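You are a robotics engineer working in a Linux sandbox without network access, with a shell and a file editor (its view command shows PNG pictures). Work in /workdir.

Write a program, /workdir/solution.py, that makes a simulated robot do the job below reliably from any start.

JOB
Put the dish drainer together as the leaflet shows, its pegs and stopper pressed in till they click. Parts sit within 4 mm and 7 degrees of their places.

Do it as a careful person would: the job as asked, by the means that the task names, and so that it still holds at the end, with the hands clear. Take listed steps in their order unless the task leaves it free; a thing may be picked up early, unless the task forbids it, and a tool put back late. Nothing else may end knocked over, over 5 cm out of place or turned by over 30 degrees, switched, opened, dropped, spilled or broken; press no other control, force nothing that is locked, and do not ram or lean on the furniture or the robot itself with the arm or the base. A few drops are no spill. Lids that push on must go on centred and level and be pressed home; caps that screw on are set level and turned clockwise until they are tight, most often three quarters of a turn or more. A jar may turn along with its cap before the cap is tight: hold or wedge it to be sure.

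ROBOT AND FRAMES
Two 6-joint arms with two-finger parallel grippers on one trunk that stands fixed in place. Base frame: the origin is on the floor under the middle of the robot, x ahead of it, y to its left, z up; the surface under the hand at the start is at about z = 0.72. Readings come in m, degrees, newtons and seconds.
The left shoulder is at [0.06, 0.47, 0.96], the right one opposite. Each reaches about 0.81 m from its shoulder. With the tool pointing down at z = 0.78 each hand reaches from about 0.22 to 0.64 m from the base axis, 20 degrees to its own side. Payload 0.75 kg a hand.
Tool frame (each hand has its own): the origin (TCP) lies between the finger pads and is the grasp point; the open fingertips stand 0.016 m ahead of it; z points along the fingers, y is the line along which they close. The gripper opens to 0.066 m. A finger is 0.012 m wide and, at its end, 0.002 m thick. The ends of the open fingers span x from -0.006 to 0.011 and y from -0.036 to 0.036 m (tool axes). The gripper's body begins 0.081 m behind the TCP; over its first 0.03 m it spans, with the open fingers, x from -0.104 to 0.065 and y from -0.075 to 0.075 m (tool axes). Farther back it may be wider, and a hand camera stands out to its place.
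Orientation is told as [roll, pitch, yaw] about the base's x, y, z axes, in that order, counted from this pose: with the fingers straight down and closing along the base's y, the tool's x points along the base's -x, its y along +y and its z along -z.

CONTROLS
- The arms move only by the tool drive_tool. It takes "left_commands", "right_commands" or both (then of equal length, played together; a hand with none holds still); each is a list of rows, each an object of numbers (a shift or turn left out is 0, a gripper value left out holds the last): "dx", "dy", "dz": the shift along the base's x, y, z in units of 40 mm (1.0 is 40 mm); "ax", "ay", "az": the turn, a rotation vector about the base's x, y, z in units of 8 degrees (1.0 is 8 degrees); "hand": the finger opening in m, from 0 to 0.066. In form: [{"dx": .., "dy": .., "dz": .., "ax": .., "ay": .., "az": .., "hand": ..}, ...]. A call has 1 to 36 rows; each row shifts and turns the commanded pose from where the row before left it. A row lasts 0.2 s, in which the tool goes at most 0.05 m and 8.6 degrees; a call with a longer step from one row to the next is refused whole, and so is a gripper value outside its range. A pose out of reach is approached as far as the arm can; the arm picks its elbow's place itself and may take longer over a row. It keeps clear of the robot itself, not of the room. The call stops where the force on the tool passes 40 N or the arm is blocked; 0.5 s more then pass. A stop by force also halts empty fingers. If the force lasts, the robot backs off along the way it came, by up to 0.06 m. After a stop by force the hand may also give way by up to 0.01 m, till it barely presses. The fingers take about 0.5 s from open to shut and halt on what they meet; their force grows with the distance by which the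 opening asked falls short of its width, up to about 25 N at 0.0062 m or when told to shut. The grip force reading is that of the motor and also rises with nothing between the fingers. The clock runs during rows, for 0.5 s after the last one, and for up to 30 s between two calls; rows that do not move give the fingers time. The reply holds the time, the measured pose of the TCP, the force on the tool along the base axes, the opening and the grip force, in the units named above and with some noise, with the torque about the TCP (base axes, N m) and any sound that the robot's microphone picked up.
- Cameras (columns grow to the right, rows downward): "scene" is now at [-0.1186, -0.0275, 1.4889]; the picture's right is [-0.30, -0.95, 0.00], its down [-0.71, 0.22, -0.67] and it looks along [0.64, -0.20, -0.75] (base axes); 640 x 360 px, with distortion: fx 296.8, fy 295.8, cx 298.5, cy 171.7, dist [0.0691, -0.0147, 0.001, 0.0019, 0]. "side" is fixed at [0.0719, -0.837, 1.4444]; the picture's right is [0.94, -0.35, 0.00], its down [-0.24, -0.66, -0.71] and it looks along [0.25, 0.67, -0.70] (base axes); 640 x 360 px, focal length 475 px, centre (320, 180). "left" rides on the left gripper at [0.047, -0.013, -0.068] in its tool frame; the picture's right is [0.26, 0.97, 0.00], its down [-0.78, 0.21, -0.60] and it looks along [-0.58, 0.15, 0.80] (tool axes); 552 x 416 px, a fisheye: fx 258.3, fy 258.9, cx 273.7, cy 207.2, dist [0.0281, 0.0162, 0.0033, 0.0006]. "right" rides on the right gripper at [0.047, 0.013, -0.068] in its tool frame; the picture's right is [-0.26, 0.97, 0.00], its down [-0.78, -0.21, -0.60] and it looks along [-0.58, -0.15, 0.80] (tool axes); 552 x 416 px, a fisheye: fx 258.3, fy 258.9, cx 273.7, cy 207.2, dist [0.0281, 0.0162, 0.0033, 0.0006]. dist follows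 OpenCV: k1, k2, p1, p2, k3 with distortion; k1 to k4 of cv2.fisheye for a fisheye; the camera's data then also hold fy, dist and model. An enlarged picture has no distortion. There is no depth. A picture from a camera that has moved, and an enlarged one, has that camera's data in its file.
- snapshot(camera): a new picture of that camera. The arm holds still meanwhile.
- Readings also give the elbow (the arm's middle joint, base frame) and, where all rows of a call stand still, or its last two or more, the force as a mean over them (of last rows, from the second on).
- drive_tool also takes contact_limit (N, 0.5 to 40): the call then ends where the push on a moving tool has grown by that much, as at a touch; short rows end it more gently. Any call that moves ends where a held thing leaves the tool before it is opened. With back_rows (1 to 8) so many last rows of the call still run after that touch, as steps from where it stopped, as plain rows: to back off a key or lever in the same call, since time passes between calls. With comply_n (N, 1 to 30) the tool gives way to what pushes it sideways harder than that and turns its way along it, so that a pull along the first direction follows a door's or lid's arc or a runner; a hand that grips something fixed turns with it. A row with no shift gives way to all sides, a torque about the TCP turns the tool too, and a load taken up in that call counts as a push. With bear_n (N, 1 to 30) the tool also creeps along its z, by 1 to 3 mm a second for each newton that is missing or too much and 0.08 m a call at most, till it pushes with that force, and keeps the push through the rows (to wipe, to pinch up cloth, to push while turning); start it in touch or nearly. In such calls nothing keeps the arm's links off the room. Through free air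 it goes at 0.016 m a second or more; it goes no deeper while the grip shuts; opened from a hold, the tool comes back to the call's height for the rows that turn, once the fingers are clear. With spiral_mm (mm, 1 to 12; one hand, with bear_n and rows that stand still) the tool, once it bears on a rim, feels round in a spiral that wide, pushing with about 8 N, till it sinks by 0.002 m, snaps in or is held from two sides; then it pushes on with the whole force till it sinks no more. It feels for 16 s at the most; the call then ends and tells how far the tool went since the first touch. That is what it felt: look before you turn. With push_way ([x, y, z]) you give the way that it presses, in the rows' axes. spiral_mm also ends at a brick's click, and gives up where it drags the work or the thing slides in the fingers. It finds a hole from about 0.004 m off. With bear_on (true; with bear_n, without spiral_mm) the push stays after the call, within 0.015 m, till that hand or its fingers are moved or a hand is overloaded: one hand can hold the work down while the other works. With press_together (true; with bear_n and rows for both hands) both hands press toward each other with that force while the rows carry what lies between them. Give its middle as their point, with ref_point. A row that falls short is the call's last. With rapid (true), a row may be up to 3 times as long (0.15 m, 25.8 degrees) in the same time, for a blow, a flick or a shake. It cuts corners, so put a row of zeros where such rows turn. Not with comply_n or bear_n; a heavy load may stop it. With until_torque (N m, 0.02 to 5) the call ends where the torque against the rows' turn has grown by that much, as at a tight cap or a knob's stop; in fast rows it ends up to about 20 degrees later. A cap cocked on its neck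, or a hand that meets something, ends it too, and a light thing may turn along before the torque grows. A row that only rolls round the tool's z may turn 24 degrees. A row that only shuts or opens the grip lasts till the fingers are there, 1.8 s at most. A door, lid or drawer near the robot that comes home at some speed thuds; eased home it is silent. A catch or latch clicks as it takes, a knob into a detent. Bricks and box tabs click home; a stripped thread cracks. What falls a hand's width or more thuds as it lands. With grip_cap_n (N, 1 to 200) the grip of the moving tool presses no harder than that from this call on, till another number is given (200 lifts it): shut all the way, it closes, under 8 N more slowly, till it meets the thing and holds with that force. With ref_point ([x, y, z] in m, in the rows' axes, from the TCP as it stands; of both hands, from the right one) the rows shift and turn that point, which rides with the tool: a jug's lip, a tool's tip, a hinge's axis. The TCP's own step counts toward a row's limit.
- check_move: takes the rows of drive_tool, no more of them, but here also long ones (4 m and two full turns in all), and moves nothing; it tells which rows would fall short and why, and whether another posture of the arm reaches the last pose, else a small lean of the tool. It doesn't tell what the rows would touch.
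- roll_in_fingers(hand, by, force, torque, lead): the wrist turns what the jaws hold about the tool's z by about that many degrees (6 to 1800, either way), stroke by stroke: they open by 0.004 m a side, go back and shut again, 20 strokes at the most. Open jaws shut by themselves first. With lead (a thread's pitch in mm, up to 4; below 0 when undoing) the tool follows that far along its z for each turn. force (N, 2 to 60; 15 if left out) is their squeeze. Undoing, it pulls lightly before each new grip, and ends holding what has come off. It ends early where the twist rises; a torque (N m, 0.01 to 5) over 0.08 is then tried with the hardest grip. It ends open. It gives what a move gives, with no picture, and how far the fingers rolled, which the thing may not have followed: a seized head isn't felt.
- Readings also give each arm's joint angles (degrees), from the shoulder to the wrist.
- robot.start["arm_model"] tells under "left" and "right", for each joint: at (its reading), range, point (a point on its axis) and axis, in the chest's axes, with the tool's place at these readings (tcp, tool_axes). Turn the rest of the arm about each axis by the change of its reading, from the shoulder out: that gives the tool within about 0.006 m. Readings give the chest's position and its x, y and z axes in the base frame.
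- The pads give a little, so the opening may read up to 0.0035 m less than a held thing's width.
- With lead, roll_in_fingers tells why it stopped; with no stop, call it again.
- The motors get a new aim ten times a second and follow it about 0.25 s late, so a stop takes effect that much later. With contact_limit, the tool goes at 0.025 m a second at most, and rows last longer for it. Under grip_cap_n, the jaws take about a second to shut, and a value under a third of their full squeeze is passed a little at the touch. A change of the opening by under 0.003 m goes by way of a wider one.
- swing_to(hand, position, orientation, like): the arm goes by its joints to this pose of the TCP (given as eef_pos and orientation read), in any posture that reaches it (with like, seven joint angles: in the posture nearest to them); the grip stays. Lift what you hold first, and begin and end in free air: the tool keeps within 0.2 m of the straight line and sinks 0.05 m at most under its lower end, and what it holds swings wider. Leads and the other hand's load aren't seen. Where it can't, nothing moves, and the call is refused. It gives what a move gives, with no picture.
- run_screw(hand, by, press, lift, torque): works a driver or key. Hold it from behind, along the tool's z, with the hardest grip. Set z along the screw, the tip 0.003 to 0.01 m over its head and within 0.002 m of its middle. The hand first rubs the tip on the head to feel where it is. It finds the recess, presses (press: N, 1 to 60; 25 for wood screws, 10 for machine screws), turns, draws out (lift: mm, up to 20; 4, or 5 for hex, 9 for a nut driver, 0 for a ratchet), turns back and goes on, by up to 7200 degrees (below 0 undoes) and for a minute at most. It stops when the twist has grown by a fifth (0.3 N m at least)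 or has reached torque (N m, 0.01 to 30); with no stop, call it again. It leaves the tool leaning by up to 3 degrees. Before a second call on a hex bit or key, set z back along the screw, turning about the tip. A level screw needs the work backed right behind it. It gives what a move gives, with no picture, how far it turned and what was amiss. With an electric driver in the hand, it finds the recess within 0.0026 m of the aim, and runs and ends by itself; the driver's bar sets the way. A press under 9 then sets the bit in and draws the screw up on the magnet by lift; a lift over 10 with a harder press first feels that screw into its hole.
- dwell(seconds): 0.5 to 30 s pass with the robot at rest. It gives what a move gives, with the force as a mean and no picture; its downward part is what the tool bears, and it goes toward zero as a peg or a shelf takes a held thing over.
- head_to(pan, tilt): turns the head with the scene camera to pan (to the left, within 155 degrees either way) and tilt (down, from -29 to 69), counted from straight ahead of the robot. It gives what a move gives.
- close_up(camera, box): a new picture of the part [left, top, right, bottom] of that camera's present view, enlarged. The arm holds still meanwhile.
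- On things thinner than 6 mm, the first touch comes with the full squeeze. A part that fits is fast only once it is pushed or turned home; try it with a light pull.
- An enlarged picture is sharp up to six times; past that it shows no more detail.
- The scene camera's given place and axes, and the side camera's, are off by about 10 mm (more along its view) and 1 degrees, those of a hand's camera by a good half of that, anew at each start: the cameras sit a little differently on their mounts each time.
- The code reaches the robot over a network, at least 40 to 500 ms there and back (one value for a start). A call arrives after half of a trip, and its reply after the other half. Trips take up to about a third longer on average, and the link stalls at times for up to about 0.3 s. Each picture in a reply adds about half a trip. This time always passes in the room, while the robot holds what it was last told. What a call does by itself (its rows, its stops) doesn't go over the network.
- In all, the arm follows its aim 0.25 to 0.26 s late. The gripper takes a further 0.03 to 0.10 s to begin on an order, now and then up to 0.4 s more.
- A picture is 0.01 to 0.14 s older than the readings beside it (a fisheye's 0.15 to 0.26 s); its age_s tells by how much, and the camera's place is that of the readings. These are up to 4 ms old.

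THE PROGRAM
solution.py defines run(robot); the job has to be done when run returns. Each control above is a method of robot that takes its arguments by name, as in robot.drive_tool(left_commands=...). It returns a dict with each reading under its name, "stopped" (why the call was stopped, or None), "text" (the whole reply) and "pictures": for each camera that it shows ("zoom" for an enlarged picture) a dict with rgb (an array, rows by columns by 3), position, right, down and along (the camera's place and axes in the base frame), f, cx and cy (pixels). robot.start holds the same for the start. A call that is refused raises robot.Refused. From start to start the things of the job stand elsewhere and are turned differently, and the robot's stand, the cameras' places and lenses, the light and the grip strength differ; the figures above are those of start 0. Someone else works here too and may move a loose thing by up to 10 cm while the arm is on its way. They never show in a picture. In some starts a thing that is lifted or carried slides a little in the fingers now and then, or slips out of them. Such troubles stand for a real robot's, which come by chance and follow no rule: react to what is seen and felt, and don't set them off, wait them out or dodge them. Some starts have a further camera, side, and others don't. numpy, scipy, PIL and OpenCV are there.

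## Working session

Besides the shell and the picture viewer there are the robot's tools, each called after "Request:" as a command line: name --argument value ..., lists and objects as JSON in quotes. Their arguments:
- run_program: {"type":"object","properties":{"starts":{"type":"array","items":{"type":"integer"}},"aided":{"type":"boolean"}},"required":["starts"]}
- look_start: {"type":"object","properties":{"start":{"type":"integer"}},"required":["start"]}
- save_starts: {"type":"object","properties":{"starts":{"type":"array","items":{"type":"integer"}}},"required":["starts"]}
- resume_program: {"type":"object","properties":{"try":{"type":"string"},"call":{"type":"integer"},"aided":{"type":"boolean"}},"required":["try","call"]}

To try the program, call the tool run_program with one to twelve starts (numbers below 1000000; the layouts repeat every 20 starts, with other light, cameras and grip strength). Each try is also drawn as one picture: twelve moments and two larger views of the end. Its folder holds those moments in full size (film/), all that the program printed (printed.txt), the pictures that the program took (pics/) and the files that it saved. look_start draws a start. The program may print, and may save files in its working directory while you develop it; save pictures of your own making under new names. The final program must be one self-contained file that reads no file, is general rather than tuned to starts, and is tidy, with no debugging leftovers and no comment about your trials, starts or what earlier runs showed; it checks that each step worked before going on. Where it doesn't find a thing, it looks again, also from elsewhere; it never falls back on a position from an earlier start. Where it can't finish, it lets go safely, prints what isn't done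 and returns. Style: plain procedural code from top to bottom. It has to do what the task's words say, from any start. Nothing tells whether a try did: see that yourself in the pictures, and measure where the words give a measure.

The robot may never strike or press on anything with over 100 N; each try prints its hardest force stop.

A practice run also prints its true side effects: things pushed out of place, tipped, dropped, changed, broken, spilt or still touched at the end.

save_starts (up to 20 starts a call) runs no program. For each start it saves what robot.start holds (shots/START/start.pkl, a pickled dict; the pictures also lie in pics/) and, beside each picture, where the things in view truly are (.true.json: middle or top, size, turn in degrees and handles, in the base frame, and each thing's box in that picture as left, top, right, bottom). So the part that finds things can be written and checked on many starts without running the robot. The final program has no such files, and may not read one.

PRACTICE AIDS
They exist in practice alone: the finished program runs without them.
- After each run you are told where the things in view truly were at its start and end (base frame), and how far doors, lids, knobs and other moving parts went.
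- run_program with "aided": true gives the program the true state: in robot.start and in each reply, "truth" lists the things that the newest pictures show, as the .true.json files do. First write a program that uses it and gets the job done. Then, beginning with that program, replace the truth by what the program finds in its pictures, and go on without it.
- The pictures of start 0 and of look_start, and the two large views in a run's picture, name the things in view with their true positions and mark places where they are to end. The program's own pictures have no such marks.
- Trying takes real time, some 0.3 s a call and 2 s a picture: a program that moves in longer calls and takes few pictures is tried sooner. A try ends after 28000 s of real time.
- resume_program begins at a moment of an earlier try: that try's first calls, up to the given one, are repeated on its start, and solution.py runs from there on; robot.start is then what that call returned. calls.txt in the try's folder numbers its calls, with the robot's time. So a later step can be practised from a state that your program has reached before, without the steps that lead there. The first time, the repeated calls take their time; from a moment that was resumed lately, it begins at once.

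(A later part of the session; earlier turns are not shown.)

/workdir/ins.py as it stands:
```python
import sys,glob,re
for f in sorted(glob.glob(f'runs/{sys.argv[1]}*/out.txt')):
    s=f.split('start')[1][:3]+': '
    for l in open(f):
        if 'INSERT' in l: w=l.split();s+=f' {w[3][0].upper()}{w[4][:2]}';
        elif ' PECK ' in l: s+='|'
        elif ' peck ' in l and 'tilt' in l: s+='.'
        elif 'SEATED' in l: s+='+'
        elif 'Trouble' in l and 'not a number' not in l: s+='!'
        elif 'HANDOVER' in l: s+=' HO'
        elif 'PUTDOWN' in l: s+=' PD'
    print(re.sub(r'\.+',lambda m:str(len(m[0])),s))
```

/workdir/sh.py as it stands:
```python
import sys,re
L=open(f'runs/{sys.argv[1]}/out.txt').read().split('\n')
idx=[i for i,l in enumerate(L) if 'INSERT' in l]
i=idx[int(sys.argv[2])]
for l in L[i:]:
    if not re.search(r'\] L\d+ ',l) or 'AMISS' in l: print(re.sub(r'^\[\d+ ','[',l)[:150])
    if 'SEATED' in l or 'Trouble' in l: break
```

Request:
run_program --starts '[712,704]' --aided false

```text
start 712: the program ran to its end; ended at 1358 s after 749 calls; force stops 0; side effects: none; picture: runs/032_start712/film.png
truly, at the start (base frame, m): bamboo rail middle [0.383, 0.138, 0.742], turned -99.0 degrees; bamboo rail middle [0.396, -0.268, 0.742], turned 78.0 degrees; plate hoop middle [0.502, 0.3, 0.779], turned -90.0 degrees; plate hoop middle [0.54, 0.3, 0.779], turned -90.0 degrees; plate hoop middle [0.578, 0.3, 0.779], turned -90.0 degrees; plate hoop middle [0.616, 0.3, 0.779], turned -90.0 degrees; plate hoop middle [0.654, 0.3, 0.779], turned -90.0 degrees; plate hoop middle [0.692, 0.3, 0.779], turned -90.0 degrees; cutlery cup middle [0.768, -0.284, 0.767], turned 43.0 degrees; cup divider middle [0.535, -0.225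, 0.786], turned -90.0 degrees; glass peg middle [0.67, -0.325, 0.792], turned -90.0 degrees; glass peg middle [0.61, -0.325, 0.792], turned -90.0 degrees; glass peg middle [0.55, -0.325, 0.792], turned -90.0 degrees; drain stopper middle [0.695, -0.391, 0.736], turned 105.0 degrees; oak work board middle [0.545, 0.02, 0.735], turned -90.0 degrees; drainer base middle [0.585, 0.02, 0.742], turned -90.0 degrees
truly, at the end (base frame, m): bamboo rail middle [0.467, 0.072, 0.747], turned -89.0 degrees; bamboo rail middle [0.567, 0.074, 0.747], turned 91.0 degrees; plate hoop middle [0.518, 0.022, 0.784], turned 1.0 degrees; plate hoop middle [0.519, -0.01, 0.784], turned 1.0 degrees; plate hoop middle [0.517, 0.092, 0.784], turned 1.0 degrees; plate hoop middle [0.517, 0.056, 0.784], turned -179.0 degrees; plate hoop middle [0.516, 0.126, 0.784], turned -179.0 degrees; plate hoop middle [0.516, 0.159, 0.784], turned -179.0 degrees; cutlery cup middle [0.584, -0.082, 0.782], turned 91.0 degrees; cup divider middle [0.585, -0.082, 0.795], turned -88.0 degrees; glass peg middle [0.625, -0.006, 0.797], turned -89.0 degrees; glass peg middle [0.622, 0.155, 0.797], turned 3.0 degrees; glass peg middle [0.623, 0.075, 0.797], turned 30.0 degrees; drain stopper middle [0.478, -0.084, 0.751], turned 177.0 degrees
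[567 1002s] Trouble: the peg 1 does not find its way in
[700 1268s] Trouble: the divider 1 does not find its way in
[749 1355s] The dish drainer is put together.
[749 1355s] cpu 194

start 704: the program ran to its end; ended at 1993 s after 915 calls; force stops 0; side effects: none; picture: runs/032_start704/film.png
truly, at the start (base frame, m): bamboo rail middle [0.373, 0.347, 0.742], turned 92.0 degrees; bamboo rail middle [0.37, -0.065, 0.742], turned -92.0 degrees; plate hoop middle [0.452, 0.35, 0.779], turned -90.0 degrees; plate hoop middle [0.49, 0.35, 0.779], turned -90.0 degrees; plate hoop middle [0.528, 0.35, 0.779], turned -90.0 degrees; plate hoop middle [0.566, 0.35, 0.779], turned -90.0 degrees; plate hoop middle [0.604, 0.35, 0.779], turned -90.0 degrees; plate hoop middle [0.642, 0.35, 0.779], turned -90.0 degrees; cutlery cup middle [0.413, -0.359, 0.773], turned 61.0 degrees; cup divider middle [0.485, -0.175, 0.786], turned -90.0 degrees; glass peg middle [0.62, -0.275, 0.792], turned -90.0 degrees; glass peg middle [0.56, -0.275, 0.792], turned -90.0 degrees; glass peg middle [0.5, -0.275, 0.792], turned -90.0 degrees; drain stopper middle [0.308, -0.213, 0.734], turned -162.0 degrees; oak work board middle [0.495, 0.07, 0.735], turned -90.0 degrees; drainer base middle [0.535, 0.07, 0.742], turned -90.0 degrees
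truly, at the end (base frame, m): bamboo rail middle [0.457, 0.11, 0.747], turned 90.0 degrees; bamboo rail middle [0.558, 0.111, 0.747], turned -90.0 degrees; plate hoop middle [0.508, 0.127, 0.784], turned 0.0 degrees; plate hoop middle [0.508, 0.028, 0.784], turned 0.0 degrees; plate hoop middle [0.507, 0.059, 0.784], turned 0.0 degrees; plate hoop middle [0.508, 0.161, 0.784], turned 0.0 degrees; plate hoop middle [0.508, 0.093, 0.784], turned 0.0 degrees; plate hoop middle [0.508, 0.193, 0.784], turned -180.0 degrees; cutlery cup middle [0.572, -0.045, 0.782], turned -90.0 degrees; cup divider middle [0.573, -0.044, 0.795], turned -90.0 degrees; glass peg middle [0.614, 0.03, 0.797], turned -121.0 degrees; glass peg middle [0.614, 0.111, 0.797], turned 3.0 degrees; glass peg middle [0.613, 0.191, 0.797], turned 46.0 degrees; drain stopper middle [0.466, -0.046, 0.751], turned -101.0 degrees
[511 1060s] Trouble: the peg 1 does not find its way in
[551 1156s] Trouble: the peg 1 does not find its way in
[591 1254s] Trouble: the peg 1 does not find its way in
[631 1352s] Trouble: the peg 1 does not find its way in
[671 1452s] Trouble: the peg 1 does not find its way in
[711 1549s] Trouble: the peg 1 does not find its way in
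[751 1647s] Trouble: the peg 1 does not find its way in
[915 1987s] The dish drainer is put together.
[915 1987s] cpu 213
```

```bash
cd /workdir && cp final_031.py solution.py; ls runs | tail -2
```

```text
032_start704
032_start712
```

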